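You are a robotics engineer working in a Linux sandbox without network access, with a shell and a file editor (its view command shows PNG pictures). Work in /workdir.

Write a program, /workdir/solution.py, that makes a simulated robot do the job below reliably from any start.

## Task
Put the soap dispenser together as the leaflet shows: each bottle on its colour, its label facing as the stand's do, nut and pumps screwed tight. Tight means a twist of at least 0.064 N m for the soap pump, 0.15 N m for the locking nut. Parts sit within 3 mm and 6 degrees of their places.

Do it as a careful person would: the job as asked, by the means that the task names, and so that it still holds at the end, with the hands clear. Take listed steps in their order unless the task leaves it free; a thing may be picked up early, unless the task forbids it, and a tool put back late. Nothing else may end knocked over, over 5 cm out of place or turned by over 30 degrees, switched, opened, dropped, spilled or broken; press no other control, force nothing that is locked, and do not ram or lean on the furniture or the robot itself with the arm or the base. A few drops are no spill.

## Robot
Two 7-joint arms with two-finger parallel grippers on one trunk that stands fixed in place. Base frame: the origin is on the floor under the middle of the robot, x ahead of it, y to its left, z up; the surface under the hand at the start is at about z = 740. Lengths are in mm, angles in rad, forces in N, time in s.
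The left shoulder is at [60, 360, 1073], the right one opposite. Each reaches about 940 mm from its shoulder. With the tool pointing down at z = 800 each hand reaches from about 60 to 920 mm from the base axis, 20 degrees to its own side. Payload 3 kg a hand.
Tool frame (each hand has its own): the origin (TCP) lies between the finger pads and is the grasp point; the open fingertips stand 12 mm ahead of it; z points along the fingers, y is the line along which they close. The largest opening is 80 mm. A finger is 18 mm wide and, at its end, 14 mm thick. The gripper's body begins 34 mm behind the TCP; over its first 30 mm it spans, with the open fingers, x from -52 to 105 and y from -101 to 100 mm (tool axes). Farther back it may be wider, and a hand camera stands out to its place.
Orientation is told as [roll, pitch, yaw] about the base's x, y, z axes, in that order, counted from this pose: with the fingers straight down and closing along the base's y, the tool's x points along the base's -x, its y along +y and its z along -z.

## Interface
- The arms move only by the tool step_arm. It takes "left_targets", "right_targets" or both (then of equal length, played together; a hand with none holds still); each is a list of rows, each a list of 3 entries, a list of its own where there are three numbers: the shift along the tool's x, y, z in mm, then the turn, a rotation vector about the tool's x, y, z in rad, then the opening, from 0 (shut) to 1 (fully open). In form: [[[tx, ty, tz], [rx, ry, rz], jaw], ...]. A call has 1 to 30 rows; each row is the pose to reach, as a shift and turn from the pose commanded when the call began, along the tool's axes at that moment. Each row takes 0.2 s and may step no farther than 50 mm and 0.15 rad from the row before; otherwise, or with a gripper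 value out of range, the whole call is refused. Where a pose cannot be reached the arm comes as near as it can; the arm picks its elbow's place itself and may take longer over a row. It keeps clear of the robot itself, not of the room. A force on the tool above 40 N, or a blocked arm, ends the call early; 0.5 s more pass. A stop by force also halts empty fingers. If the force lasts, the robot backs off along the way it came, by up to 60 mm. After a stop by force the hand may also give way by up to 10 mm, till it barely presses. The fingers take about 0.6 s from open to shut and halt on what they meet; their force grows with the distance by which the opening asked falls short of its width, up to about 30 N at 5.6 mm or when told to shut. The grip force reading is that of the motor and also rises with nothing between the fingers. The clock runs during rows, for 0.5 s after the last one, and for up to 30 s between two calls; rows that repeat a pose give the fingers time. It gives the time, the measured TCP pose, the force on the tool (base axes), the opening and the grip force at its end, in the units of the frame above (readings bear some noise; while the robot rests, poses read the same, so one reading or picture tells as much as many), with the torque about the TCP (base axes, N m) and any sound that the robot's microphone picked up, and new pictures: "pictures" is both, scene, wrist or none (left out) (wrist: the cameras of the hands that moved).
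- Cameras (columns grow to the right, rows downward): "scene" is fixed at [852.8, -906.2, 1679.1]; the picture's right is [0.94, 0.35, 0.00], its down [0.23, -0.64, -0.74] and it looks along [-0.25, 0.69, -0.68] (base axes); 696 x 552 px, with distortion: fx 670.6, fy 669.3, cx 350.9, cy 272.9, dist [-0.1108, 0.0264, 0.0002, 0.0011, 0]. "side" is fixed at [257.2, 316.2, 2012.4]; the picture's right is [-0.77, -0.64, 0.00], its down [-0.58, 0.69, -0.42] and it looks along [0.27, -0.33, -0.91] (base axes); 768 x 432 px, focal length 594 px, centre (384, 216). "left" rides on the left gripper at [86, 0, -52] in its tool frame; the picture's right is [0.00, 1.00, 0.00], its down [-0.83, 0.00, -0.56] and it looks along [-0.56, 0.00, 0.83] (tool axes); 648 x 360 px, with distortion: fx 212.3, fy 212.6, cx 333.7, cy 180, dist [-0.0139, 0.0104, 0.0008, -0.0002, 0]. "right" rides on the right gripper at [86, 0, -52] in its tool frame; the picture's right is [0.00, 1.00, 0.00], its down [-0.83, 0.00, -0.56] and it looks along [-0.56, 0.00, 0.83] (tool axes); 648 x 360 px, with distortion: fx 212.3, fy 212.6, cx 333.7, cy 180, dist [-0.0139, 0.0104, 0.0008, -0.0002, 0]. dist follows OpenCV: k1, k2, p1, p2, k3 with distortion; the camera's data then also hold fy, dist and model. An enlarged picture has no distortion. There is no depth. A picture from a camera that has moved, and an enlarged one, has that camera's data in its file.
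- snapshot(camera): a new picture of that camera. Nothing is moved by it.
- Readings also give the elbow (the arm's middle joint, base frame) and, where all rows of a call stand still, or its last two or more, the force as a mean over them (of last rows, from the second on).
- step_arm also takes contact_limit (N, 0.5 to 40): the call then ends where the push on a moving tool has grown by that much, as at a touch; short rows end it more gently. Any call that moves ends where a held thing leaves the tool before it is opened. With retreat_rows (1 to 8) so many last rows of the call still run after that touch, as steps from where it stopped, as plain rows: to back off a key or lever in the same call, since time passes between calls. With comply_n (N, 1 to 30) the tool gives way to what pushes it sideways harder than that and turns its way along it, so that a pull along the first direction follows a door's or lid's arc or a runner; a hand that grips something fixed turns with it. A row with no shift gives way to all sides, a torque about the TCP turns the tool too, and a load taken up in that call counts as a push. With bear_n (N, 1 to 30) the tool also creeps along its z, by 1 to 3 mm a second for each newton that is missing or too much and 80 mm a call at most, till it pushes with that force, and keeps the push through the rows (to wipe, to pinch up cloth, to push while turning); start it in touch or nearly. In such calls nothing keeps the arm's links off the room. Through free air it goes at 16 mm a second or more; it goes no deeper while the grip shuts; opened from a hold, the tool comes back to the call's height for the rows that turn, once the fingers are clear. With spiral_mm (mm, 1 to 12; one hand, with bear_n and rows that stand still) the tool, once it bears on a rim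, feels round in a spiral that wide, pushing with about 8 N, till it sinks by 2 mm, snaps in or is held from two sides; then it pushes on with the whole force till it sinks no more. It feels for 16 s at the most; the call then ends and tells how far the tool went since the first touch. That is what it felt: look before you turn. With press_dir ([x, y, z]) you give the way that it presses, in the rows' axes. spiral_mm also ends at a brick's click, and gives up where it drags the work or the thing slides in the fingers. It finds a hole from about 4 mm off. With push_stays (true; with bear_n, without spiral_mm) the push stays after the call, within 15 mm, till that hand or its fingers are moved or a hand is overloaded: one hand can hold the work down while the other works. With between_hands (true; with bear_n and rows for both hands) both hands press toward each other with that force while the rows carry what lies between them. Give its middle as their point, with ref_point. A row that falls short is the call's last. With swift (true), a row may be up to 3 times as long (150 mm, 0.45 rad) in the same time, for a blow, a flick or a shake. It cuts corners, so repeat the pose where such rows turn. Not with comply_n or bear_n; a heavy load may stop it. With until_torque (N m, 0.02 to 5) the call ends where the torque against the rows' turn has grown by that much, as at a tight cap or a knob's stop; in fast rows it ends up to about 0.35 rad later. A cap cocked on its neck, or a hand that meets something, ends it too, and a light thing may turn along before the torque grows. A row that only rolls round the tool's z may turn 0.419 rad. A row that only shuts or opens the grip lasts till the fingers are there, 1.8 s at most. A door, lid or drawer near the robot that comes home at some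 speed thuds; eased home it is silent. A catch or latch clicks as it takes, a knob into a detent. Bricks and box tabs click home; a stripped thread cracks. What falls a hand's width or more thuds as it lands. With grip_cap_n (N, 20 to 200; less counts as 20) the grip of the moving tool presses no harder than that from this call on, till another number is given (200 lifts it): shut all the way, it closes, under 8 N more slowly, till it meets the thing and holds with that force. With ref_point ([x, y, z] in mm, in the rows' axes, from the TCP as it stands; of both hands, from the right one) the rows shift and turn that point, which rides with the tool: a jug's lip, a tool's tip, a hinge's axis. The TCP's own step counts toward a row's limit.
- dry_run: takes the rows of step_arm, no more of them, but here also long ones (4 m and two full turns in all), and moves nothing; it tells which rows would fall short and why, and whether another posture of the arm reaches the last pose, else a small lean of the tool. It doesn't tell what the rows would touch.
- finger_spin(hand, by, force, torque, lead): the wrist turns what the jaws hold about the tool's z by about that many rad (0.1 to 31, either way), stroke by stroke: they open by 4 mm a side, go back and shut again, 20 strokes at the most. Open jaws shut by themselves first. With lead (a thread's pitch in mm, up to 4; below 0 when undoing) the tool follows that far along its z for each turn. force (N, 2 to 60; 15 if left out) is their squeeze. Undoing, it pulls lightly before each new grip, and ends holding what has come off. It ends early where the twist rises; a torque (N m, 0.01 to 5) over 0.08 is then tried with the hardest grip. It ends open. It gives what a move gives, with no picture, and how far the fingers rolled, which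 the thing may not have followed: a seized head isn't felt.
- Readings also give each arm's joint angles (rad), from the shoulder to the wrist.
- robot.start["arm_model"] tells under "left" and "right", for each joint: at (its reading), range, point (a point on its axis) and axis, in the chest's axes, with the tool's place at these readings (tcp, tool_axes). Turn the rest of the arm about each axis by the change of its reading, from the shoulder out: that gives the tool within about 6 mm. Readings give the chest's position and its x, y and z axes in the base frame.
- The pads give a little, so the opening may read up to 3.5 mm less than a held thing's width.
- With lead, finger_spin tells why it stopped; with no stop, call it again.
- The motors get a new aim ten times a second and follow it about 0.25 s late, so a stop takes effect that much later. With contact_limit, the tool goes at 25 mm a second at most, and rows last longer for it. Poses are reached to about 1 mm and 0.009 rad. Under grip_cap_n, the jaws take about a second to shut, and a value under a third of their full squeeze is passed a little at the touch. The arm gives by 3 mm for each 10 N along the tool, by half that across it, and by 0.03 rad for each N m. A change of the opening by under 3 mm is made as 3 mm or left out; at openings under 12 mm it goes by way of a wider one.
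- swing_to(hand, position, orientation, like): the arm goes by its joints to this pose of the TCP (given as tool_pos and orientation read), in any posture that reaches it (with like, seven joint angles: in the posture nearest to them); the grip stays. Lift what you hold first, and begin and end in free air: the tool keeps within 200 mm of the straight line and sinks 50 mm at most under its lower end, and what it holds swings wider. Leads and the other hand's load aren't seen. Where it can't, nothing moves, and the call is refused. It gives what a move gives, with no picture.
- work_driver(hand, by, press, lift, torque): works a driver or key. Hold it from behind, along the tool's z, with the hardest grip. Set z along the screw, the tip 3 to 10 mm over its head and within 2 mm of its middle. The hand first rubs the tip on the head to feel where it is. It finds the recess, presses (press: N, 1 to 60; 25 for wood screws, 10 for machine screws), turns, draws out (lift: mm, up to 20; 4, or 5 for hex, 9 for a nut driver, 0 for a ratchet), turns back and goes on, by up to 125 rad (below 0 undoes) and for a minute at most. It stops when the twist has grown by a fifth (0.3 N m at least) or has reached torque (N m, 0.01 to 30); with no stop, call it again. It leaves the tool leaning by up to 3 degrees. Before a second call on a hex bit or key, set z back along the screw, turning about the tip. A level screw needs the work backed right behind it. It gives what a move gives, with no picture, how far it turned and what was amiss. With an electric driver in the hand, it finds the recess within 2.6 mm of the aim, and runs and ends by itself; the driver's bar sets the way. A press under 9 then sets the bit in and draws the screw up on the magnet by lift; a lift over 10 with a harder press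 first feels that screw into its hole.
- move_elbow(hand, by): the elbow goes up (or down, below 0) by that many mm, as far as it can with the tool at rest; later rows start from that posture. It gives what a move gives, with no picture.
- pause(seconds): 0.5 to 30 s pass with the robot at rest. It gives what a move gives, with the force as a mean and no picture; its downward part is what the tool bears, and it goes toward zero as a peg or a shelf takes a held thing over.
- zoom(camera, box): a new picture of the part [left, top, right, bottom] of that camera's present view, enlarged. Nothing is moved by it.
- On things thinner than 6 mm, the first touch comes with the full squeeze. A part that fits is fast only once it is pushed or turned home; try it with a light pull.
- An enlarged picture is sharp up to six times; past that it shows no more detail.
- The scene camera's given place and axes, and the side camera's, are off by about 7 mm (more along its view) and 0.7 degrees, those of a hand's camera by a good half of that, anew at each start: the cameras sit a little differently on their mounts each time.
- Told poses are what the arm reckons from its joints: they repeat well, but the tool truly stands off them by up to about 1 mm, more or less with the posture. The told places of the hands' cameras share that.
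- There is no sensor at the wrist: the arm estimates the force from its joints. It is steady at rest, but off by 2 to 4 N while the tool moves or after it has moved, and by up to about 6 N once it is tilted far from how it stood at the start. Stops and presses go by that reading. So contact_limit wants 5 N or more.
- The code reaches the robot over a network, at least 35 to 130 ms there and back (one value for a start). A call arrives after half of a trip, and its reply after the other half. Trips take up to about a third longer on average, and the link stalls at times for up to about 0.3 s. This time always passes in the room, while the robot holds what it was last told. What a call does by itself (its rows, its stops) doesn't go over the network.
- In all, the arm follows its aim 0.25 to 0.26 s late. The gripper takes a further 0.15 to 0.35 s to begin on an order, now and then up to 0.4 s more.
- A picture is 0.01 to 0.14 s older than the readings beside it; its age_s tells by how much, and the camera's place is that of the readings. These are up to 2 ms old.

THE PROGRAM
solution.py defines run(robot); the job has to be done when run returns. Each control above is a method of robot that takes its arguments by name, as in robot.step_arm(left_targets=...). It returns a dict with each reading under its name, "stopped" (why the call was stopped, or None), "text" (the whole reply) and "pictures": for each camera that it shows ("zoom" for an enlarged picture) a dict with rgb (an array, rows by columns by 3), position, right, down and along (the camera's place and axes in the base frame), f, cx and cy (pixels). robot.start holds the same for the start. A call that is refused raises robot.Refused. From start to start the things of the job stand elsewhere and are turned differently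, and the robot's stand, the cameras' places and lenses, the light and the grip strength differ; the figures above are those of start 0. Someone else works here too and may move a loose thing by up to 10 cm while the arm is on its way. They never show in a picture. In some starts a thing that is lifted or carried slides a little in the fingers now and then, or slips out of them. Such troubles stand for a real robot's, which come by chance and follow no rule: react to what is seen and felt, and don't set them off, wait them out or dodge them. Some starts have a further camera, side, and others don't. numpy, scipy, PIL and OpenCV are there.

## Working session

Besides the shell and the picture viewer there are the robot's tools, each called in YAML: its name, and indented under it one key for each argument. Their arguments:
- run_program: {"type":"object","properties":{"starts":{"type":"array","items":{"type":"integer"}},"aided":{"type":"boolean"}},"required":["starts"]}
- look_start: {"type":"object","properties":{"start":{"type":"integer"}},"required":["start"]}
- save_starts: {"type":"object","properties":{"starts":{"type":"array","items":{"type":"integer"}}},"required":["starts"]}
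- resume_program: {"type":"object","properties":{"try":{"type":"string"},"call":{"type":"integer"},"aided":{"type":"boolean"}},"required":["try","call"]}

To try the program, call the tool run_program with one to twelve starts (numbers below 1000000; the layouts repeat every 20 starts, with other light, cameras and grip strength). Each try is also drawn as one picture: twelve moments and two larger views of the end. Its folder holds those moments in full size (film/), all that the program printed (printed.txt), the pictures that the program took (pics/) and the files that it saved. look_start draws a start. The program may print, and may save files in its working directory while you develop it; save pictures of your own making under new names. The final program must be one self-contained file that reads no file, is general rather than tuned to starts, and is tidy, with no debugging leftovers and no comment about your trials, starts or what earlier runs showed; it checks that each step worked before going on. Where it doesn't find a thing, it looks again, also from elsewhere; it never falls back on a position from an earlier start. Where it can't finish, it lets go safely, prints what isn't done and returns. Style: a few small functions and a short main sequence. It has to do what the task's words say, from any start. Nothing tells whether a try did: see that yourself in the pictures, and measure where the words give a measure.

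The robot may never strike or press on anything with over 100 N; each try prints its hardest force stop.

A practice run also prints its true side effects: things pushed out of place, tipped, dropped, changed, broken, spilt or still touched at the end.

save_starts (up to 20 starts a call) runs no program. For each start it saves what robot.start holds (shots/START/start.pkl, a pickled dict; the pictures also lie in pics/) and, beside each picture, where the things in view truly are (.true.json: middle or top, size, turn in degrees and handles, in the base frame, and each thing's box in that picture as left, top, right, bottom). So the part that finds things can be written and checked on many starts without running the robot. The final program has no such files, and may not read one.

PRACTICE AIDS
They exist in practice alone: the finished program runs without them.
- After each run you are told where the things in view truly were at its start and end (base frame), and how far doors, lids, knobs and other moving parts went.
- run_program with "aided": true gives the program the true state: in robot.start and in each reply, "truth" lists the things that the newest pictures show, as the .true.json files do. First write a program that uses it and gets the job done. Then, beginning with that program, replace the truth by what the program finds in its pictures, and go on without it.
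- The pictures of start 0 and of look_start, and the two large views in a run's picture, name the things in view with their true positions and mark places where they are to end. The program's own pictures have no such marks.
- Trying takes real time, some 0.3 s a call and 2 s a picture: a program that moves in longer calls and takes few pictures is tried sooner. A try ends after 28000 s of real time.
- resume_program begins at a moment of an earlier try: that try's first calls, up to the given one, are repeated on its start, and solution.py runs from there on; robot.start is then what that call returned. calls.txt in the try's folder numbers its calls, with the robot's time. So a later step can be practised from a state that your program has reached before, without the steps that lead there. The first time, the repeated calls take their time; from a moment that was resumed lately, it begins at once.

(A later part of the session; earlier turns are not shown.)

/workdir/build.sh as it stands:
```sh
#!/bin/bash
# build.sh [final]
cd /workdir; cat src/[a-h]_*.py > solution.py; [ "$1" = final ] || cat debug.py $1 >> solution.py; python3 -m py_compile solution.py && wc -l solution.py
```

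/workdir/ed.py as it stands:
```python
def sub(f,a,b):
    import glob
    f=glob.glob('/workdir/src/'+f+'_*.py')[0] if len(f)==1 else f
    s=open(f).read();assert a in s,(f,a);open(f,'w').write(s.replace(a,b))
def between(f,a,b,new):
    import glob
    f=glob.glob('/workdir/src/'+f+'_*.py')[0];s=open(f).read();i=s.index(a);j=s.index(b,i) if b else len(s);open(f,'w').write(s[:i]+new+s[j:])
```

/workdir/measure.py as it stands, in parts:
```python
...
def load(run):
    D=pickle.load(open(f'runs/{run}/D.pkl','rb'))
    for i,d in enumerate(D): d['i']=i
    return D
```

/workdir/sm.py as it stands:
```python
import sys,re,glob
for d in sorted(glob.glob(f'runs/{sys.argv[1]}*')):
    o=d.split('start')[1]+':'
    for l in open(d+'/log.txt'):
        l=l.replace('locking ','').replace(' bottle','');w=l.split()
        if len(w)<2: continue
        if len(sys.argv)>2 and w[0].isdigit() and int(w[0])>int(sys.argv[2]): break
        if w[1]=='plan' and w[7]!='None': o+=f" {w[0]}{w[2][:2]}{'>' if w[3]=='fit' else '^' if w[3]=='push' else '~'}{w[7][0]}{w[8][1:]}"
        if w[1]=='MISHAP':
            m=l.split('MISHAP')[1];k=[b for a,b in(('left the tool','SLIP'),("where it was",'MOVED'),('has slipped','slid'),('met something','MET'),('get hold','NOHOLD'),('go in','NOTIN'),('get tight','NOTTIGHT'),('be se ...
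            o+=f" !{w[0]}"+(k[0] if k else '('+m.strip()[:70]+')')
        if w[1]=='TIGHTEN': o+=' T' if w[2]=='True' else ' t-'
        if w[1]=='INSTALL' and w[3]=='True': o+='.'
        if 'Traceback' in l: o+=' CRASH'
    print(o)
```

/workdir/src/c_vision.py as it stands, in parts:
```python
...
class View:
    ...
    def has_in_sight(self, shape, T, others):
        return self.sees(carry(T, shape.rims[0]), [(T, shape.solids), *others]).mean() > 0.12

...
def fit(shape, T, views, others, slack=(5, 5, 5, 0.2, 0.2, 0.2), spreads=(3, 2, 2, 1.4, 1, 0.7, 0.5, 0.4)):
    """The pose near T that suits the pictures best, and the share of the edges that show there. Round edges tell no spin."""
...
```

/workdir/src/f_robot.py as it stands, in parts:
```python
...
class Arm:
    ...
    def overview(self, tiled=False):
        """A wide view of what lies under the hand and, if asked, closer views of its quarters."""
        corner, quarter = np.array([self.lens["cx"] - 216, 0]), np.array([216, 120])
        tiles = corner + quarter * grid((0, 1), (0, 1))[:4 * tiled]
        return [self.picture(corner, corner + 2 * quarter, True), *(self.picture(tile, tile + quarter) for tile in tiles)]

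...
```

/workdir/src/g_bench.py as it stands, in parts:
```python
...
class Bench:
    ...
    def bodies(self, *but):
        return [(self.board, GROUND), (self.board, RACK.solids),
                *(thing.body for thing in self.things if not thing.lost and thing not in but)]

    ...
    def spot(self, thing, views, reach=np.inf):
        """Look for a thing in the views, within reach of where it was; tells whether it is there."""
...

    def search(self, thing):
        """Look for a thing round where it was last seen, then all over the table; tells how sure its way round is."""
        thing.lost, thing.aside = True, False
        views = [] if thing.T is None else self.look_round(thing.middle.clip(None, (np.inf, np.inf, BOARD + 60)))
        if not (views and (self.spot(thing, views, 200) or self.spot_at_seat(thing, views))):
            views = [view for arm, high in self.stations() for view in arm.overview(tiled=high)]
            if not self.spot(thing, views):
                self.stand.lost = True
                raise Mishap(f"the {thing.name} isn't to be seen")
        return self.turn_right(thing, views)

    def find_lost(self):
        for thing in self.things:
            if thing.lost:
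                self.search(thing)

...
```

```bash
cd /workdir && python3 - <<'E'
import pickle,numpy as np
r=pickle.load(open('/workdir/t51.pkl','rb'))
for x in r:
    if (x[5]<.5 or x[4]<-.05 or x[6]>4) and not x[0].endswith('128'): print(x[:4],np.round(x[4:8],2))
E
```

```text
('036_start81', 53, 'nut', 1) [2.0000e-01 4.2000e-01 1.3000e+00 6.0507e+02]
('036_start86', 71, 'pump', 1) [-3.0000e-02  2.2000e-01  4.1700e+00  5.0931e+02]
('036_start88', 112, 'pump', 5) [-6.0000e-02  6.7000e-01  3.5600e+00  3.7474e+02]
('036_start88', 124, 'pump', 5) [-5.1000e-01  1.3000e-01  1.6400e+00  3.7928e+02]
('036_start89', 53, 'ye', 2) [4.3000e-01 6.5000e-01 4.8300e+00 5.5982e+02]
('036_start89', 53, 'pump', 2) [2.4000e-01 6.3000e-01 4.7900e+00 6.1736e+02]
('037_start100', 101, 'pump', 2) [-5.2000e-01  2.5000e-01  2.2600e+00  5.4261e+02]
('037_start101', 101, 'gr', 3) [3.3000e-01 6.4000e-01 4.3600e+00 6.2787e+02]
('037_start101', 101, 'pump', 1) [-6.0000e-02  6.5000e-01  2.2100e+00  5.3634e+02]
('037_start101', 141, 'gr', 5) [-2.5000e-01  2.1000e-01  2.2100e+00  3.6547e+02]
('037_start93', 65, 'pump', 1) [-1.0000e-01  6.0000e-01  3.8900e+00  7.2678e+02]
('037_start94', 53, 'pump', 2) [4.6000e-01 7.5000e-01 4.8000e+00 5.7096e+02]
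('037_start94', 208, 'nut', 5) [  0.68   0.73   4.1  368.21]
('037_start94', 208, 'pump', 2) [1.4000e-01 6.8000e-01 4.3400e+00 5.7009e+02]
('037_start94', 268, 'nut', 5) [  0.67   0.72   4.35 367.38]
('037_start94', 268, 'pump', 2) [1.8000e-01 6.9000e-01 5.7600e+00 5.6965e+02]
('037_start94', 268, 'pump', 2) [2.0000e-01 6.9000e-01 4.5700e+00 3.6576e+02]
('037_start94', 328, 'nut', 5) [  0.67   0.73   4.27 367.84]
('037_start94', 328, 'pump', 2) [1.5000e-01 6.7000e-01 6.1700e+00 5.6905e+02]
('037_start94', 388, 'nut', 5) [  0.67   0.72   4.18 367.38]
('037_start94', 388, 'pump', 2) [1.8000e-01 6.7000e-01 5.4400e+00 5.6984e+02]
('037_start94', 448, 'nut', 5) [  0.68   0.73   4.06 368.25]
('037_start94', 448, 'pump', 2) [1.5000e-01 6.7000e-01 7.5800e+00 5.6954e+02]
('037_start94', 508, 'nut', 5) [  0.67   0.73   4.32 368.09]
('037_start94', 508, 'pump', 2) [1.600e-01 6.900e-01 5.160e+00 5.693e+02]
('037_start94', 568, 'nut', 5) [  0.67   0.74   4.06 368.1 ]
('037_start94', 568, 'pump', 2) [2.1000e-01 6.9000e-01 4.2700e+00 3.6608e+02]
('037_start94', 628, 'nut', 5) [  0.67   0.73   4.19 368.32]
('037_start94', 628, 'pump', 2) [1.7000e-01 6.7000e-01 5.8500e+00 5.6992e+02]
('037_start94', 688, 'nut', 5) [  0.68   0.73   4.04 367.44]
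('037_start94', 688, 'pump', 2) [1.4000e-01 6.9000e-01 5.7700e+00 5.6963e+02]
('037_start94', 748, 'nut', 5) [  0.68   0.72   4.16 367.55]
('037_start94', 748, 'pump', 2) [1.700e-01 6.700e-01 6.690e+00 5.693e+02]
('037_start94', 808, 'nut', 5) [  0.68   0.73   4.26 367.57]
('037_start94', 808, 'pump', 2) [1.8000e-01 6.8000e-01 6.6000e+00 5.6966e+02]
('037_start94', 868, 'nut', 5) [  0.68   0.73   4.41 368.08]
('037_start94', 868, 'pump', 2) [1.0000e-01 6.8000e-01 4.5400e+00 5.6983e+02]
('037_start94', 928, 'nut', 5) [  0.66   0.73   4.01 367.79]
('037_start94', 928, 'pump', 2) [1.4000e-01 6.7000e-01 6.7000e+00 5.6831e+02]
('037_start94', 988, 'nut', 5) [  0.68   0.73   4.19 368.12]
('037_start94', 988, 'pump', 2) [1.3000e-01 6.7000e-01 6.4700e+00 5.6982e+02]
('037_start94', 1048, 'nut', 5) [  0.68   0.73   4.33 368.18]
('037_start94', 1048, 'pump', 2) [9.000e-02 6.700e-01 4.930e+00 5.697e+02]
('037_start94', 1108, 'nut', 5) [  0.69   0.73   4.02 367.79]
('037_start94', 1108, 'pump', 2) [1.8000e-01 6.7000e-01 5.3900e+00 5.6919e+02]
('037_start94', 1168, 'pump', 2) [1.1000e-01 6.7000e-01 6.0800e+00 5.6958e+02]
('037_start94', 1228, 'pump', 2) [1.6000e-01 6.8000e-01 6.3900e+00 5.6995e+02]
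('037_start94', 1288, 'nut', 5) [  0.69   0.73   4.44 367.79]
('037_start94', 1288, 'pump', 2) [1.7000e-01 6.8000e-01 6.3200e+00 5.6907e+02]
('037_start94', 1348, 'pump', 2) [1.9000e-01 6.7000e-01 5.8500e+00 5.6918e+02]
('037_start94', 1408, 'nut', 5) [  0.68   0.73   4.24 367.6 ]
('037_start94', 1408, 'pump', 2) [9.0000e-02 6.8000e-01 7.0100e+00 5.7014e+02]
('037_start96', 77, 'gr', 5) [-5.8000e-01  9.0000e-02  2.9800e+00  3.7938e+02]
('037_start98', 86, 'ye', 2) [2.0000e-02 3.4000e-01 3.1100e+00 6.5604e+02]
('037_start98', 135, 'pump', 4) [-7.0000e-02  7.5000e-01  2.0000e+00  3.6907e+02]
('037_start98', 168, 'pump', 3) [-4.4000e-01  3.4000e-01  2.0300e+00  4.2396e+02]
('045_start126', 91, 'pump', 2) [-2.800e-01  9.000e-02  2.270e+00  4.223e+02]
('045_start127', 100, 'pump', 2) [-3.1000e-01  1.9000e-01  3.8800e+00  5.6186e+02]
('045_start129', 53, 'ye', 2) [4.0000e-01 6.1000e-01 5.1400e+00 5.5417e+02]
('045_start129', 53, 'pump', 2) [2.5000e-01 5.7000e-01 4.1500e+00 6.1143e+02]
('045_start131', 65, 'gr', 1) [2.0000e-02 4.6000e-01 1.2000e+00 5.6939e+02]
```

```bash
cd /workdir && python3 - <<'E'
from ed import *
sub('g','''    def search(self, thing):
''','''    def check_loose(self, views):
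        """Count as lost the parts that the views don't show where they were: what falls may knock others aside."""
        for part in self.loose:
            others = self.bodies(part)
            sights = [view for view in views if view.wide and not part.lost and view.has_in_sight(part.shape, part.T, others)]
            if len(sights) > 1:
                _, share = fit(part.shape, part.T, sights, others, (2, 2, 1, 0.03, 0.03, 0.03), (2, 1, 0.5, 0.4))
                part.lost = share < part.shape.crisp

    def search(self, thing):
''')
sub('g','''BOARD + 60)))
        if not (views and''','''BOARD + 60)))
        self.check_loose(views)
        if not (views and''')
sub('g','''arm.overview(tiled=high)]
            if not self.spot(thing, views):''','''arm.overview(tiled=high)]
            self.check_loose(views)
            if not self.spot(thing, views):''')
sub('g','''    def find_lost(self):
        for thing in self.things:
''','''    def find_lost(self):
        """Search for what is lost, and then for what those searches show to have moved."""
        for thing in 2 * self.things:
''')
E
./build.sh && rm -rf bak/src_046 && cp -r src bak/src_046; cat drop2.py
```

```text
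1763 solution.py

# ---- dev: let parts go once each, near their seats
_hover = Bench.hover
def hover(s, arm, T, q, *but):
    p = but and but[0]
    if p and arm.load and s.loose[0] is p and p is not s.bar and p is not s.bottles[0] and p is not s.bottles[1] and not getattr(p, 'dropped', 0) \
            and length((point(T @ arm.load[0], p.shape.middle) - s.seat(p)[:3, 3])[:2]) < 10:
        p.dropped = True
        rg = np.random.default_rng(int(s.arms[0].lens['rgb'].sum()) + len(s.loose))
        T2, q2 = way_up(arm, T, q, s.bodies(*but))
        way = (arm.T - T2)[:3, 3] * (1, 1, 0)
        T2 = pose(unit(way) * rg.uniform(8, 75)) @ T2
        s.travel(arm, T2, arm.chain.follow(q2[None], T2[None])[0][0], *but)
        at = point(arm.T @ arm.load[0], p.shape.middle) - s.stand.T[:3, 3]
        arm.set_jaws(arm.width + 20); arm.set_jaws(0)
        _log('DROP', p.name, at)
        raise Mishap('the held thing left the tool')
    return _hover(s, arm, T, q, *but)
Bench.hover = hover
_persist = persist
def persist(name, tries, *a): return _persist(name, min(tries, 11), *a)
```

run_program:
  starts: [128,136,137,138,139,140,141,142,143,96,101,88]

```text
start 128: the program ran to its end; ended at 1135 s after 801 calls; force stops 0; side effects: none; picture: runs/046_start128/film.png
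truly, at the start (base frame, mm): yellow dispenser bottle middle [561.0, 248.0, 811.0], turned -1.0 degrees; blue dispenser bottle middle [671.0, 241.0, 811.0], turned 94.0 degrees; green dispenser bottle middle [521.0, 180.0, 811.0], turned 112.0 degrees; locking bar middle [506.0, -82.0, 758.0], turned 116.0 degrees; soap pump middle [812.0, -142.0, 754.0], turned 57.0 degrees; soap pump middle [581.0, -328.0, 764.0], turned 110.0 degrees; soap pump middle [629.0, -238.0, 812.0], turned 11.0 degrees; locking nut middle [788.0, -283.0, 748.0], turned 49.0 degrees; dispenser work board middle [625.0, -40.0, 784.0], turned -90.0 degrees; soap dispenser leaflet middle [899.0, 71.0, 873.0], turned -91.0 degrees; dispenser stand middle [655.0, -40.0, 813.0], turned -90.0 degrees
truly, at the end (base frame, mm): yellow dispenser bottle middle [655.0, 22.0, 821.0], turned -92.0 degrees; blue dispenser bottle middle [655.0, -40.0, 821.0], turned -92.0 degrees; green dispenser bottle middle [655.0, -102.0, 821.0], turned -92.0 degrees; locking bar middle [655.0, -40.0, 857.0], turned 90.0 degrees; soap pump middle [651.0, -102.0, 850.0], turned -86.0 degrees; soap pump middle [651.0, -41.0, 850.0], turned -82.0 degrees; soap pump middle [651.0, 22.0, 850.0], turned -92.0 degrees; locking nut middle [655.0, -158.0, 873.0], turned 68.0 degrees
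truly, parts that move: iron heat dial turns from 0 (shut) to 270 (open) degrees: 0 at the start, 0 to 0 on the way, 0 at the end
The dispenser is assembled.
t 1135.5 calls 800 mishaps 8

start 136: the program ran to its end; ended at 725 s after 515 calls; force stops 0; side effects: none; picture: runs/046_start136/film.png
truly, at the start (base frame, mm): yellow dispenser bottle middle [488.0, 239.0, 761.0], turned -117.0 degrees; blue dispenser bottle middle [723.0, 257.0, 811.0], turned 68.0 degrees; green dispenser bottle middle [839.0, 282.0, 811.0], turned -171.0 degrees; locking bar middle [635.0, 10.0, 758.0], turned -90.0 degrees; soap pump middle [627.0, -268.0, 754.0], turned 13.0 degrees; soap pump middle [563.0, -127.0, 754.0], turned -103.0 degrees; soap pump middle [700.0, -323.0, 753.0], turned -115.0 degrees; locking nut middle [831.0, -110.0, 759.0], turned 17.0 degrees; dispenser stand middle [755.0, 10.0, 813.0], turned -90.0 degrees; dispenser work board middle [725.0, 10.0, 784.0], turned -90.0 degrees
truly, at the end (base frame, mm): yellow dispenser bottle middle [755.0, 72.0, 821.0], turned -92.0 degrees; blue dispenser bottle middle [755.0, 10.0, 821.0], turned -92.0 degrees; green dispenser bottle middle [755.0, -52.0, 821.0], turned -92.0 degrees; locking bar middle [756.0, 9.0, 857.0], turned -90.0 degrees; soap pump middle [752.0, -52.0, 850.0], turned -85.0 degrees; soap pump middle [752.0, 71.0, 850.0], turned -76.0 degrees; soap pump middle [752.0, 10.0, 850.0], turned -94.0 degrees; locking nut middle [756.0, -108.0, 873.0], turned 46.0 degrees
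truly, parts that move: iron heat dial turns from 0 (shut) to 270 (open) degrees: 0 at the start, 0 to 0 on the way, 0 at the end
The dispenser is assembled.
t 724.7 calls 515 mishaps 1

start 137: the program ran to its end; ended at 747 s after 520 calls; force stops 0; side effects: none; picture: runs/046_start137/film.png
truly, at the start (base frame, mm): yellow dispenser bottle middle [600.0, 237.0, 811.0], turned -75.0 degrees; blue dispenser bottle middle [514.0, 257.0, 811.0], turned -105.0 degrees; green dispenser bottle middle [732.0, -32.0, 811.0], turned 80.0 degrees; locking bar middle [566.0, 17.0, 758.0], turned 92.0 degrees; soap pump middle [524.0, -187.0, 762.0], turned -86.0 degrees; soap pump middle [748.0, -128.0, 767.0], turned 67.0 degrees; soap pump middle [692.0, -270.0, 764.0], turned -105.0 degrees; locking nut middle [479.0, -34.0, 759.0], turned -62.0 degrees; dispenser work board middle [625.0, 10.0, 784.0], turned -90.0 degrees; dispenser stand middle [655.0, 10.0, 813.0], turned -90.0 degrees
truly, at the end (base frame, mm): yellow dispenser bottle middle [655.0, 72.0, 821.0], turned -92.0 degrees; blue dispenser bottle middle [655.0, 10.0, 821.0], turned -92.0 degrees; green dispenser bottle middle [655.0, -52.0, 821.0], turned -92.0 degrees; locking bar middle [655.0, 11.0, 857.0], turned 90.0 degrees; soap pump middle [651.0, 72.0, 850.0], turned -87.0 degrees; soap pump middle [651.0, -52.0, 850.0], turned -87.0 degrees; soap pump middle [651.0, 10.0, 850.0], turned -94.0 degrees; locking nut middle [654.0, -108.0, 873.0], turned -104.0 degrees
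The dispenser is assembled.
t 747.1 calls 520 mishaps 1

start 138: the program ran to its end; ended at 736 s after 522 calls; force stops 0; side effects: none; picture: runs/046_start138/film.png
truly, at the start (base frame, mm): yellow dispenser bottle middle [609.0, 262.0, 811.0], turned 70.0 degrees; blue dispenser bottle middle [485.0, 235.0, 811.0], turned -143.0 degrees; green dispenser bottle middle [745.0, 201.0, 811.0], turned -121.0 degrees; locking bar middle [535.0, 60.0, 758.0], turned -90.0 degrees; soap pump middle [714.0, -190.0, 764.0], turned 73.0 degrees; soap pump middle [657.0, -183.0, 811.0], turned 38.0 degrees; soap pump middle [749.0, -140.0, 764.0], turned -137.0 degrees; locking nut middle [456.0, -48.0, 748.0], turned -109.0 degrees; dispenser work board middle [625.0, 60.0, 784.0], turned -90.0 degrees; dispenser stand middle [655.0, 60.0, 813.0], turned -90.0 degrees
truly, at the end (base frame, mm): yellow dispenser bottle middle [655.0, 121.0, 821.0], turned -92.0 degrees; blue dispenser bottle middle [654.0, 59.0, 821.0], turned -92.0 degrees; green dispenser bottle middle [654.0, -3.0, 821.0], turned -92.0 degrees; locking bar middle [654.0, 60.0, 857.0], turned -90.0 degrees; soap pump middle [651.0, 59.0, 850.0], turned -93.0 degrees; soap pump middle [651.0, 121.0, 850.0], turned -90.0 degrees; soap pump middle [651.0, -3.0, 850.0], turned -83.0 degrees; locking nut middle [654.0, -59.0, 873.0], turned -140.0 degrees
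truly, parts that move: iron heat dial turns from 0 (shut) to 270 (open) degrees: 0 at the start, 0 to 0 on the way, 0 at the end
The dispenser is assembled.
t 735.8 calls 522 mishaps 2

start 139: the program ran to its end; ended at 789 s after 555 calls; force stops 0; side effects: none; picture: runs/046_start139/film.png
truly, at the start (base frame, mm): yellow dispenser bottle middle [418.0, 240.0, 761.0], turned 79.0 degrees; blue dispenser bottle middle [553.0, 297.0, 811.0], turned -177.0 degrees; green dispenser bottle middle [671.0, 323.0, 811.0], turned 161.0 degrees; locking bar middle [585.0, 60.0, 758.0], turned -90.0 degrees; soap pump middle [505.0, -220.0, 755.0], turned -148.0 degrees; soap pump middle [689.0, -190.0, 765.0], turned 88.0 degrees; soap pump middle [768.0, 48.0, 764.0], turned 165.0 degrees; locking nut middle [648.0, -243.0, 752.0], turned -11.0 degrees; dispenser work board middle [675.0, 60.0, 784.0], turned -90.0 degrees; dispenser stand middle [705.0, 60.0, 813.0], turned -90.0 degrees
truly, at the end (base frame, mm): yellow dispenser bottle middle [704.0, 121.0, 821.0], turned -92.0 degrees; blue dispenser bottle middle [705.0, 59.0, 821.0], turned -92.0 degrees; green dispenser bottle middle [705.0, -3.0, 821.0], turned -92.0 degrees; locking bar middle [704.0, 60.0, 857.0], turned -90.0 degrees; soap pump middle [701.0, 121.0, 850.0], turned -84.0 degrees; soap pump middle [701.0, -3.0, 850.0], turned -91.0 degrees; soap pump middle [701.0, 59.0, 850.0], turned -87.0 degrees; locking nut middle [705.0, -59.0, 873.0], turned 86.0 degrees
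The dispenser is assembled.
t 789.2 calls 555 mishaps 1

start 140: the program ran to its end; ended at 675 s after 510 calls; force stops 0; side effects: none; picture: runs/046_start140/film.png
truly, at the start (base frame, mm): yellow dispenser bottle middle [670.0, 245.0, 811.0], turned 125.0 degrees; blue dispenser bottle middle [376.0, -123.0, 761.0], turned 19.0 degrees; green dispenser bottle middle [746.0, 110.0, 811.0], turned -130.0 degrees; locking bar middle [535.0, -40.0, 758.0], turned -90.0 degrees; soap pump middle [769.0, -301.0, 754.0], turned 60.0 degrees; soap pump middle [662.0, -229.0, 812.0], turned -143.0 degrees; soap pump middle [604.0, -302.0, 764.0], turned 58.0 degrees; locking nut middle [461.0, -271.0, 748.0], turned 126.0 degrees; dispenser stand middle [655.0, -40.0, 813.0], turned -90.0 degrees; dispenser work board middle [625.0, -40.0, 784.0], turned -90.0 degrees; soap dispenser leaflet middle [891.0, -16.0, 873.0], turned -91.0 degrees
truly, at the end (base frame, mm): yellow dispenser bottle middle [655.0, 22.0, 821.0], turned -92.0 degrees; blue dispenser bottle middle [655.0, -40.0, 821.0], turned -92.0 degrees; green dispenser bottle middle [654.0, -102.0, 821.0], turned -92.0 degrees; locking bar middle [655.0, -39.0, 857.0], turned -90.0 degrees; soap pump middle [651.0, -103.0, 850.0], turned -82.0 degrees; soap pump middle [651.0, 22.0, 850.0], turned -91.0 degrees; soap pump middle [651.0, -40.0, 850.0], turned -87.0 degrees; locking nut middle [654.0, -158.0, 873.0], turned 157.0 degrees
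truly, parts that move: iron heat dial turns from 0 (shut) to 270 (open) degrees: 0 at the start, 0 to 0 on the way, 0 at the end
The dispenser is assembled.
t 674.7 calls 510 mishaps 0

start 141: the program ran to its end; ended at 866 s after 622 calls; force stops 0; side effects: none; picture: runs/046_start141/film.png
truly, at the start (base frame, mm): yellow dispenser bottle middle [754.0, 143.0, 811.0], turned 128.0 degrees; blue dispenser bottle middle [696.0, 482.0, 761.0], turned -168.0 degrees; green dispenser bottle middle [875.0, 344.0, 763.0], turned -107.0 degrees; locking bar middle [535.0, 110.0, 758.0], turned -90.0 degrees; soap pump middle [762.0, -188.0, 764.0], turned -160.0 degrees; soap pump middle [617.0, -182.0, 764.0], turned -119.0 degrees; soap pump middle [400.0, -48.0, 753.0], turned 35.0 degrees; locking nut middle [482.0, -172.0, 759.0], turned -168.0 degrees; dispenser work board middle [625.0, 110.0, 784.0], turned -90.0 degrees; dispenser stand middle [655.0, 110.0, 813.0], turned -90.0 degrees
truly, at the end (base frame, mm): yellow dispenser bottle middle [655.0, 172.0, 821.0], turned -92.0 degrees; blue dispenser bottle middle [655.0, 110.0, 821.0], turned -92.0 degrees; green dispenser bottle middle [655.0, 48.0, 821.0], turned -92.0 degrees; locking bar middle [655.0, 111.0, 857.0], turned -90.0 degrees; soap pump middle [651.0, 110.0, 850.0], turned -89.0 degrees; soap pump middle [651.0, 48.0, 850.0], turned -91.0 degrees; soap pump middle [651.0, 172.0, 850.0], turned -91.0 degrees; locking nut middle [655.0, -8.0, 873.0], turned -149.0 degrees
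truly, parts that move: iron heat dial turns from 0 (shut) to 270 (open) degrees: 0 at the start, 0 to 0 on the way, 0 at the end
The dispenser is assembled.
t 866.4 calls 621 mishaps 1

start 142: the program ran to its end; ended at 826 s after 562 calls; force stops 0; side effects: none; picture: runs/046_start142/film.png
truly, at the start (base frame, mm): yellow dispenser bottle middle [647.0, 180.0, 811.0], turned 117.0 degrees; blue dispenser bottle middle [776.0, 494.0, 761.0], turned 11.0 degrees; green dispenser bottle middle [837.0, 266.0, 811.0], turned 103.0 degrees; locking bar middle [631.0, -21.0, 758.0], turned -92.0 degrees; soap pump middle [748.0, -182.0, 753.0], turned -1.0 degrees; soap pump middle [750.0, -46.0, 764.0], turned 77.0 degrees; soap pump middle [819.0, -207.0, 753.0], turned -93.0 degrees; locking nut middle [827.0, 103.0, 759.0], turned -127.0 degrees; dispenser stand middle [755.0, 110.0, 813.0], turned -90.0 degrees
truly, at the end (base frame, mm): yellow dispenser bottle middle [755.0, 172.0, 821.0], turned -92.0 degrees; blue dispenser bottle middle [754.0, 110.0, 821.0], turned -92.0 degrees; green dispenser bottle middle [754.0, 48.0, 821.0], turned -92.0 degrees; locking bar middle [754.0, 110.0, 857.0], turned -90.0 degrees; soap pump middle [751.0, 48.0, 850.0], turned -92.0 degrees; soap pump middle [751.0, 171.0, 850.0], turned -85.0 degrees; soap pump middle [751.0, 110.0, 850.0], turned -92.0 degrees; locking nut middle [754.0, -8.0, 873.0], turned 142.0 degrees
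The dispenser is assembled.
t 826.2 calls 562 mishaps 1

start 143: the program ran to its end; ended at 829 s after 573 calls; force stops 0; side effects: none; picture: runs/046_start143/film.png
truly, at the start (base frame, mm): yellow dispenser bottle middle [588.0, 155.0, 811.0], turned -14.0 degrees; blue dispenser bottle middle [479.0, 165.0, 811.0], turned 177.0 degrees; green dispenser bottle middle [754.0, 146.0, 811.0], turned -66.0 degrees; locking bar middle [535.0, -90.0, 758.0], turned -90.0 degrees; soap pump middle [463.0, -233.0, 755.0], turned -179.0 degrees; soap pump middle [571.0, -381.0, 755.0], turned -9.0 degrees; soap pump middle [723.0, -1.0, 764.0], turned 132.0 degrees; locking nut middle [490.0, -338.0, 759.0], turned -5.0 degrees; dispenser work board middle [625.0, -90.0, 784.0], turned -90.0 degrees; dispenser stand middle [655.0, -90.0, 813.0], turned -90.0 degrees
truly, at the end (base frame, mm): yellow dispenser bottle middle [655.0, -28.0, 821.0], turned -92.0 degrees; blue dispenser bottle middle [655.0, -90.0, 821.0], turned -92.0 degrees; green dispenser bottle middle [655.0, -152.0, 821.0], turned -92.0 degrees; locking bar middle [655.0, -89.0, 857.0], turned -90.0 degrees; soap pump middle [651.0, -152.0, 850.0], turned -92.0 degrees; soap pump middle [652.0, -29.0, 850.0], turned -82.0 degrees; soap pump middle [652.0, -91.0, 850.0], turned -81.0 degrees; locking nut middle [655.0, -208.0, 873.0], turned -32.0 degrees
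The dispenser is assembled.
t 828.9 calls 573 mishaps 2

start 96: the program ran to its end; ended at 805 s after 559 calls; force stops 0; side effects: none; picture: runs/046_start96/film.png
truly, at the start (base frame, mm): yellow dispenser bottle middle [488.0, 239.0, 761.0], turned -117.0 degrees; blue dispenser bottle middle [723.0, 257.0, 811.0], turned 68.0 degrees; green dispenser bottle middle [839.0, 282.0, 811.0], turned -171.0 degrees; locking bar middle [635.0, 10.0, 758.0], turned -90.0 degrees; soap pump middle [627.0, -268.0, 754.0], turned 13.0 degrees; soap pump middle [563.0, -127.0, 754.0], turned -103.0 degrees; soap pump middle [700.0, -323.0, 753.0], turned -115.0 degrees; locking nut middle [831.0, -110.0, 759.0], turned 17.0 degrees; dispenser stand middle [755.0, 10.0, 813.0], turned -90.0 degrees; dispenser work board middle [725.0, 10.0, 784.0], turned -90.0 degrees
truly, at the end (base frame, mm): yellow dispenser bottle middle [755.0, 72.0, 821.0], turned -92.0 degrees; blue dispenser bottle middle [755.0, 10.0, 821.0], turned -92.0 degrees; green dispenser bottle middle [755.0, -52.0, 821.0], turned -92.0 degrees; locking bar middle [755.0, 10.0, 857.0], turned -90.0 degrees; soap pump middle [751.0, -52.0, 850.0], turned -92.0 degrees; soap pump middle [751.0, 72.0, 850.0], turned -90.0 degrees; soap pump middle [751.0, 10.0, 850.0], turned -90.0 degrees; locking nut middle [755.0, -108.0, 873.0], turned 30.0 degrees
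truly, parts that move: iron heat dial turns from 0 (shut) to 270 (open) degrees: 0 at the start, 0 to 0 on the way, 0 at the end
The dispenser is assembled.
t 805.1 calls 559 mishaps 1

start 101: the program ran to its end; ended at 966 s after 683 calls; force stops 1, the hardest at 48 N; side effects: none; picture: runs/046_start101/film.png
truly, at the start (base frame, mm): yellow dispenser bottle middle [754.0, 143.0, 811.0], turned 128.0 degrees; blue dispenser bottle middle [696.0, 482.0, 761.0], turned -168.0 degrees; green dispenser bottle middle [875.0, 344.0, 763.0], turned -107.0 degrees; locking bar middle [535.0, 110.0, 758.0], turned -90.0 degrees; soap pump middle [762.0, -188.0, 764.0], turned -160.0 degrees; soap pump middle [617.0, -182.0, 764.0], turned -119.0 degrees; soap pump middle [400.0, -48.0, 753.0], turned 35.0 degrees; locking nut middle [482.0, -172.0, 759.0], turned -168.0 degrees; dispenser work board middle [625.0, 110.0, 784.0], turned -90.0 degrees; dispenser stand middle [655.0, 110.0, 813.0], turned -90.0 degrees; soap dispenser leaflet middle [895.0, 110.0, 873.0], turned -90.0 degrees
truly, at the end (base frame, mm): yellow dispenser bottle middle [655.0, 172.0, 821.0], turned -92.0 degrees; blue dispenser bottle middle [655.0, 110.0, 821.0], turned -92.0 degrees; green dispenser bottle middle [655.0, 48.0, 821.0], turned -92.0 degrees; locking bar middle [655.0, 110.0, 857.0], turned -90.0 degrees; soap pump middle [651.0, 110.0, 850.0], turned -88.0 degrees; soap pump middle [651.0, 48.0, 850.0], turned -93.0 degrees; soap pump middle [651.0, 172.0, 850.0], turned -94.0 degrees; locking nut middle [655.0, -8.0, 873.0], turned 170.0 degrees
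truly, parts that move: iron heat dial turns from 0 (shut) to 270 (open) degrees: 0 at the start, 0 to 0 on the way, 0 at the end
The dispenser is assembled.
t 965.7 calls 682 mishaps 4

start 88: the program ran to its end; ended at 753 s after 519 calls; force stops 0; side effects: none; picture: runs/046_start88/film.png
truly, at the start (base frame, mm): yellow dispenser bottle middle [561.0, 248.0, 811.0], turned -1.0 degrees; blue dispenser bottle middle [671.0, 241.0, 811.0], turned 94.0 degrees; green dispenser bottle middle [521.0, 180.0, 811.0], turned 112.0 degrees; locking bar middle [506.0, -82.0, 758.0], turned 116.0 degrees; soap pump middle [812.0, -142.0, 754.0], turned 57.0 degrees; soap pump middle [581.0, -328.0, 764.0], turned 110.0 degrees; soap pump middle [629.0, -238.0, 812.0], turned 11.0 degrees; locking nut middle [788.0, -283.0, 748.0], turned 49.0 degrees; dispenser work board middle [625.0, -40.0, 784.0], turned -90.0 degrees; dispenser stand middle [655.0, -40.0, 813.0], turned -90.0 degrees
truly, at the end (base frame, mm): yellow dispenser bottle middle [655.0, 22.0, 821.0], turned -92.0 degrees; blue dispenser bottle middle [655.0, -40.0, 821.0], turned -92.0 degrees; green dispenser bottle middle [655.0, -102.0, 821.0], turned -92.0 degrees; locking bar middle [654.0, -41.0, 857.0], turned 90.0 degrees; soap pump middle [651.0, -102.0, 850.0], turned -92.0 degrees; soap pump middle [651.0, -40.0, 850.0], turned -92.0 degrees; soap pump middle [651.0, 21.0, 850.0], turned -85.0 degrees; locking nut middle [655.0, -158.0, 873.0], turned 6.0 degrees
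truly, parts that move: iron heat dial turns from 0 (shut) to 270 (open) degrees: 0 at the start, 0 to 0 on the way, 0 at the end
The dispenser is assembled.
t 752.7 calls 519 mishaps 1
```

```bash
cd /workdir && python3 sm.py 046 | cut -c1-420; for s in 128 96 101 88; do echo $s; grep -h "SEARCH\|MISHAP" runs/046_start$s/log.txt | cut -c1-60 | sed 's/stopped in row.*/SLIP?/' | tr '\n' ';'; echo; done; grep -h -B6 -A3 "passed its limit" runs/046_start101/log.txt | tr -s ' ' | cut -c1-220 | head -14; grep -c "REFUSED\|clear way" runs/04[56]*/log.txt | grep -v ':0'
```

```text
101: 111gr~l42 150ye>l42. 185bl~l42 220bl>l42. 257gr~l42 !276(the left arm refused: it found no way there; nothing moved) !282SLIP 315gr~l42 353gr>l42. 387ba>l52. 417nu>l24 !431SLIP 457nu>l24 T. 602pu>l30 T. 685pu~r30 723pu>r30 T. 803pu~l41 !814MOVED 839pu~r41 873pu>r30 t- T.
128: 42ye>l42. 100bl>l42. 134gr>r42 !158SLIP 183gr~r42 !209(the right arm refused: it found no way there; nothing moved) 246gr~l42 !257MOVED 277gr~r42 !310SLIP 335gr~r42 !359SLIP 384gr~r42 427gr>r42. 463ba>l52. 497nu>r24 514nu~r24 549nu>r24 !566SLIP 586nu~r24 !604SLIP 625nu>r24 T. 767pu>r30 T. 850pu~r41 881pu>r30 t- T. 968pu~r48 !986SLIP 1002pu~l13 1042pu>r30 T.
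136: 36nu~r24 !67MOVED 86ye~r42 120ye>l42. 157bl>l42. 189gr~l42 217gr>l42. 249ba>l52. 278nu>r24 T. 420pu>l30 T. 511pu~r5 547pu>l30 T. 637pu>r30 T.
137: 39ba~r52 93pu~r13 !125MOVED 149ye>l42. 192bl>r42. 233gr>r22. 269ba>r52. 300nu>r24 T. 442pu>l30 T. 538pu~r41 575pu>r30 T. 659pu>r30 T.
138: 38ye>l42. 102bl>r42. 142gr>l42. 177ba>l52. 207nu>r24 T. 350pu>r30 !353MOVED 371pu>r30 T. 467pu~r41 498pu>r30 T. 579pu~r13 !612MOVED 632pu>r30 T.
139: 76pu~l41 119ye>r42. 167bl>l42. 206gr>l42. 239ba>l52. 268nu>r24 T. 435pu~l5 !473MOVED 496pu>r30 T. 591pu>r30 T. 675pu~r41 706pu>r30 T.
140: 69ye>l42. 111bl~l42 144bl>l42. 176gr>l42. 209ba>r52. 241nu>r24 T. 380pu>r30 T. 452pu~r41 484pu>r30 T. 562pu~r41 593pu>r30 T.
141: 105gr~l42 142ye>l42. 176bl~l42 209bl>l42. 244gr~l42 !263(the left arm refused: it found no way there; nothing moved) 301gr~l42 336gr>l42. 368ba>l52. 397nu>l24 T. 534pu>l30 T. 614pu~r30 652pu>r30 T. 746pu~r41 777pu>r30 T.
142: 43nu~l24 107pu~r45 147ye>l42. 188bl~l42 222bl>l42. 256gr>l42. 290ba>l52. 321nu>r24 T. 463pu>l30 T. 562pu~r13 !602MOVED 625pu>l30 t- T. 723pu>r30 T.
143: 43ye>r42. 99bl>r42 !113SLIP 139bl~l42 !158SLIP 183bl~l42 220bl>l42. 255gr>l42. 288ba>r52. 323nu>r24 T. 468pu>r30 T. 561pu~l30 601pu>l30 T. 693pu~l41 726pu>r30 t- T.
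88: 40ye>l42. 97bl>l42. 131gr>r42. 172ba>l52. 206nu>r24 T. 392pu>r30 T. 473pu~r41 502pu>r30 t- T. 584pu~r48 !604SLIP 627pu~r41 668pu>r30 T.
96: 40nu~r24 !77MET 95nu~r24 132ye~r42 166ye>l42. 205bl>l42. 239gr~l42 270gr>l42. 304ba>l52. 334nu>r24 T. 484pu>l30 T. 578pu~r30 615pu>l30 t- T. 711pu>r30 t- T.
128
158 MISHAP stopped (right hand): the held thing left the too;161 SEARCH green bottle;209 MISHAP the right arm refused: it found no way there; not;225 SEARCH green bottle;257 MISHAP the green bottle isn't where it was;261 SEARCH green bottle;310 MISHAP SLIP?;315 SEARCH green bottle;359 MISHAP SLIP?;364 SEARCH green bottle;566 MISHAP SLIP?;568 SEARCH locking nut;604 MISHAP SLIP?;608 SEARCH locking nut;986 MISHAP stopped (right hand): the held thing left the too;989 SEARCH pump;
96
77 MISHAP the hand met something on its way to the locking n;81 SEARCH locking nut;
101
42 SEARCH yellow bottle;87 SEARCH blue bottle;276 MISHAP the left arm refused: it found no way there; noth;282 MISHAP SLIP?;291 SEARCH green bottle;431 MISHAP SLIP?;436 SEARCH locking nut;814 MISHAP the pump isn't where it was;816 SEARCH pump;
88
604 MISHAP stopped (right hand): the held thing left the too;607 SEARCH pump;
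278 . 221 l step_ 1 [492.1 476.5 959.3] e [ 0.1 -0.8 0. ] F [0.4 0.5 0.5] Tz -0.31 w 41.9 g30 j7 1.3
278 . 222 l step_ 1 [492.1 476.5 959.3] e [ 0.1 -0.8 0. ] F [0.3 0.4 0.5] Tz -0.3 w 41.9 g30 j7 1.3
279 . 223 l swing 0 [492.1 476.6 959.2] e [ 0.3 0. -0.2] F [1. 0.6 0.9] Tz -0.17 w 41.9 g30 j7 1.3
279 inhand green bottle v 107 share 0.67 0.47 [-2.3 -0.6 -5.5 0.3 -3.9 0.8] kept [498.2 506.4 956.4] tilt90 yaw97 
282 . 225 l step_ 13 [491.8 476.6 871.8] e [-0. 0. 62.4] F [ 0.4 -0.3 1.7] Tz -0.09 w 2.5 g0 j7 1.4 heard: thud stopped in row 8 (left hand): the held thing left the tool; the commanded pose is now the measured one
282 MISHAP stopped in row 8 (left hand): the held thing left the tool; the commanded pose is now the measured one
287 . 226 l step_ 29 contact_limit [491.3 476.6 757.1] e [-0.5 -0. 85.3] F [-0.6 -0.6 2.9] Tz -0.15 w 0.0 g24 j7 1.5 stops so far: 1, the hardest at 48 N stopped in row 18 (left hand): the force on the tool passed its li
288 . 227 l step_ 1 [491.2 476.6 757.2] e [-0.1 0. 0.1] F [-0.6 -0.5 3. ] Tz -0.15 w 9.9 g0 j7 1.5 stops so far: 1, the hardest at 48 N
289 . 228 l step_ 3 [491.3 476.3 802. ] e [ 0. -0.3 -0.1] F [0.8 0.1 0.8] Tz -0.19 w 9.9 g0 j7 1.4 stops so far: 1, the hardest at 48 N
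291 . 229 l step_ 5 [491.3 476. 949.4] e [ 0. -0.6 -0.1] F [0.6 0.2 0.2] Tz -0.19 w 9.9 g0 j7 1.3 stops so far: 1, the hardest at 48 N
runs/046_start101/log.txt:1
runs/046_start128/log.txt:1
runs/046_start141/log.txt:1
```

```bash
cd /workdir && for s in 141 128 101; do grep -h -B5 -A6 "REFUSED" runs/046_start$s/log.txt | tr -s ' ' | cut -c1-200; echo; done; n=$(grep -B1 REFUSED runs/046_start141/log.txt | head -1); grep -n -i "refus" runs/046_start141/calls.txt | cut -c1-400; sed -n '205,212p' runs/046_start141/calls.txt | cut -c1-300; ls runs/046_start141
```

```text
260 . 214 l step_ 1 [505.5 478.2 765. ] e [ 0.2 -0.1 0. ] F [ 0.1 -1. 1.2] Tz 0.05 w 42.0 g34 j7 1.6
260 . 215 l step_ 1 [505.3 478.3 773.4] e [-0. -0. -0.6] F [ 1.4 -0.8 -2.1] Tz -0.01 w 42.0 g33 j7 1.6
261 . 216 l step_ 3 [505.3 478.1 810. ] e [-0. -0.2 0. ] F [ 0.8 -0.7 -1.6] Tz -0.1 w 42.0 g34 j7 1.6
263 . 217 l step_ 5 [504.6 478.7 959.7] e [-0.7 0.4 -0.2] F [ 2. -0.8 -2.7] Tz -0.03 w 42.0 g34 j7 1.6
263 MISHAP the left arm refused: it found no way there; nothing moved
263 REFUSED swing_to the left arm refused: it found no way there; nothing moved
264 . 218 l step_ 1 [504.8 478.4 959.7] e [-0.5 0.1 -0.2] F [ 1.9 -1.2 -2.6] Tz -0.03 w 42.0 g34 j7 1.6
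265 . 219 l step_ 1 [504.8 478.4 959.6] e [-0.5 0.1 -0.3] F [ 2. -1.2 -2.6] Tz -0.02 w 42.0 g34 j7 1.6
266 . 220 l swing 0 [505.6 478.1 959.7] e [ 0.2 0. -0.2] F [ 1. -0.4 -2.1] Tz -0.05 w 42.0 g34 j7 1.6
266 inhand green bottle v 107 share 0.53 0.54 [-2.1 -0.1 -5.4 -0.6 -4.6 0.3] kept [497.3 506.9 956.6] tilt91 yaw136 
269 . 222 l step_ 13 [505.6 477.4 809.3] e [ 0.2 -0.7 -0.6] F [ 1.3 -1.4 -0.1] Tz 0.05 w 42.0 g34 j7 1.6
269 inhand green bottle v 108 share 0.61 0.62 [-1.8 -0.2 -8. 0.6 -6.2 0.2] kept [497.3 506.2 806.2] tilt91 yaw136 

205 . 171 r step_ 1 [389.8 157.1 765.7] e [ 0.1 -0.2 0.3] F [0.7 0.6 0.2] Tz 0.11 w 42.1 g44 j7 0.8
206 . 172 r step_ 1 [389.8 157.5 774.4] e [ 0.1 0.2 -0. ] F [-0.3 0.5 -1.5] Tz 0.07 w 42.1 g44 j7 0.8
207 . 173 r step_ 3 [389.5 157.3 811. ] e [-0.2 -0. 0.6] F [ 0.5 0.7 -1.7] Tz -0.06 w 42.1 g44 j7 0.8
209 . 174 r step_ 6 [389.7 157.1 961.2] e [ 0. -0.2 0.5] F [-0.2 1.4 -1.1] Tz 0.02 w 42.1 g44 j7 0.7
209 MISHAP the right arm refused: it found no way there; nothing moved
209 REFUSED swing_to the right arm refused: it found no way there; nothing moved
210 . 175 r step_ 1 [389.7 157. 960.7] e [ 0. -0.3 0. ] F [-0.5 0.9 -1. ] Tz 0.03 w 42.1 g43 j7 0.7
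210 . 176 r step_ 1 [389.7 157. 960.8] e [ 0. -0.3 0.1] F [-0.2 0.9 -1.1] Tz 0.04 w 42.1 g43 j7 0.7
211 . 177 r swing 0 [389.7 157. 960.8] e [ 0. -0.3 0.1] F [-0.2 0.8 -1.2] Tz 0.05 w 42.1 g44 j7 0.7
211 inhand green bottle v 87 share 0.63 0.38 [-1.6 0.1 -2.5 0.8 -0.5 0.5] kept [415.4 170.6 957.1] tilt91 yaw85 
215 . 179 r step_ 13 [389.5 157.5 810.8] e [-0.2 0.2 0.1] F [-0.3 0.3 0.3] Tz 0.12 w 42.1 g44 j7 0.8
215 inhand green bottle v 88 share 0.6 0.46 [-2.8 -0.4 -3.6 0.5 0.6 0. ] kept [415.2 171.1 807.1] tilt91 yaw86 

273 . 217 l step_ 1 [492.3 476.6 764.5] e [ 0.3 -0.7 -0.4] F [-0.5 0. 2.1] Tz -0.1 w 41.9 g30 j7 1.4
274 . 218 l step_ 1 [491.9 477.2 773.6] e [-0.1 -0.1 -0.3] F [-0.5 -0.4 -1. ] Tz -0.29 w 41.9 g30 j7 1.4
275 . 219 l step_ 3 [492.1 476.8 809.4] e [ 0.1 -0.5 -0.5] F [0.5 0.1 0.9] Tz -0.23 w 41.9 g30 j7 1.5
276 . 220 l step_ 5 [491.9 476.8 959. ] e [-0.1 -0.5 -0.3] F [0.4 0.2 0.1] Tz -0.29 w 41.9 g30 j7 1.3
276 MISHAP the left arm refused: it found no way there; nothing moved
276 REFUSED swing_to the left arm refused: it found no way there; nothing moved
278 . 221 l step_ 1 [492.1 476.5 959.3] e [ 0.1 -0.8 0. ] F [0.4 0.5 0.5] Tz -0.31 w 41.9 g30 j7 1.3
278 . 222 l step_ 1 [492.1 476.5 959.3] e [ 0.1 -0.8 0. ] F [0.3 0.4 0.5] Tz -0.3 w 41.9 g30 j7 1.3
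279 . 223 l swing 0 [492.1 476.6 959.2] e [ 0.3 0. -0.2] F [1. 0.6 0.9] Tz -0.17 w 41.9 g30 j7 1.3
279 inhand green bottle v 107 share 0.67 0.47 [-2.3 -0.6 -5.5 0.3 -3.9 0.8] kept [498.2 506.4 956.4] tilt90 yaw97 
282 . 225 l step_ 13 [491.8 476.6 871.8] e [-0. 0. 62.4] F [ 0.4 -0.3 1.7] Tz -0.09 w 2.5 g0 j7 1.4 heard: thud stopped in row 8 (left hand): the held thing left the tool; the commanded pose is now th
282 MISHAP stopped in row 8 (left hand): the held thing left the tool; the commanded pose is now the measured one

205 245.3 s step_arm
206 247.2 s swing_to
207 249.1 s swing_to
208 251.1 s swing_to
209 251.1 s zoom
210 254.5 s step_arm
211 254.5 s zoom
212 255.3 s step_arm
V.pkl
calls.txt
film
film.png
log.txt
pics
printed.txt
solution.py
```

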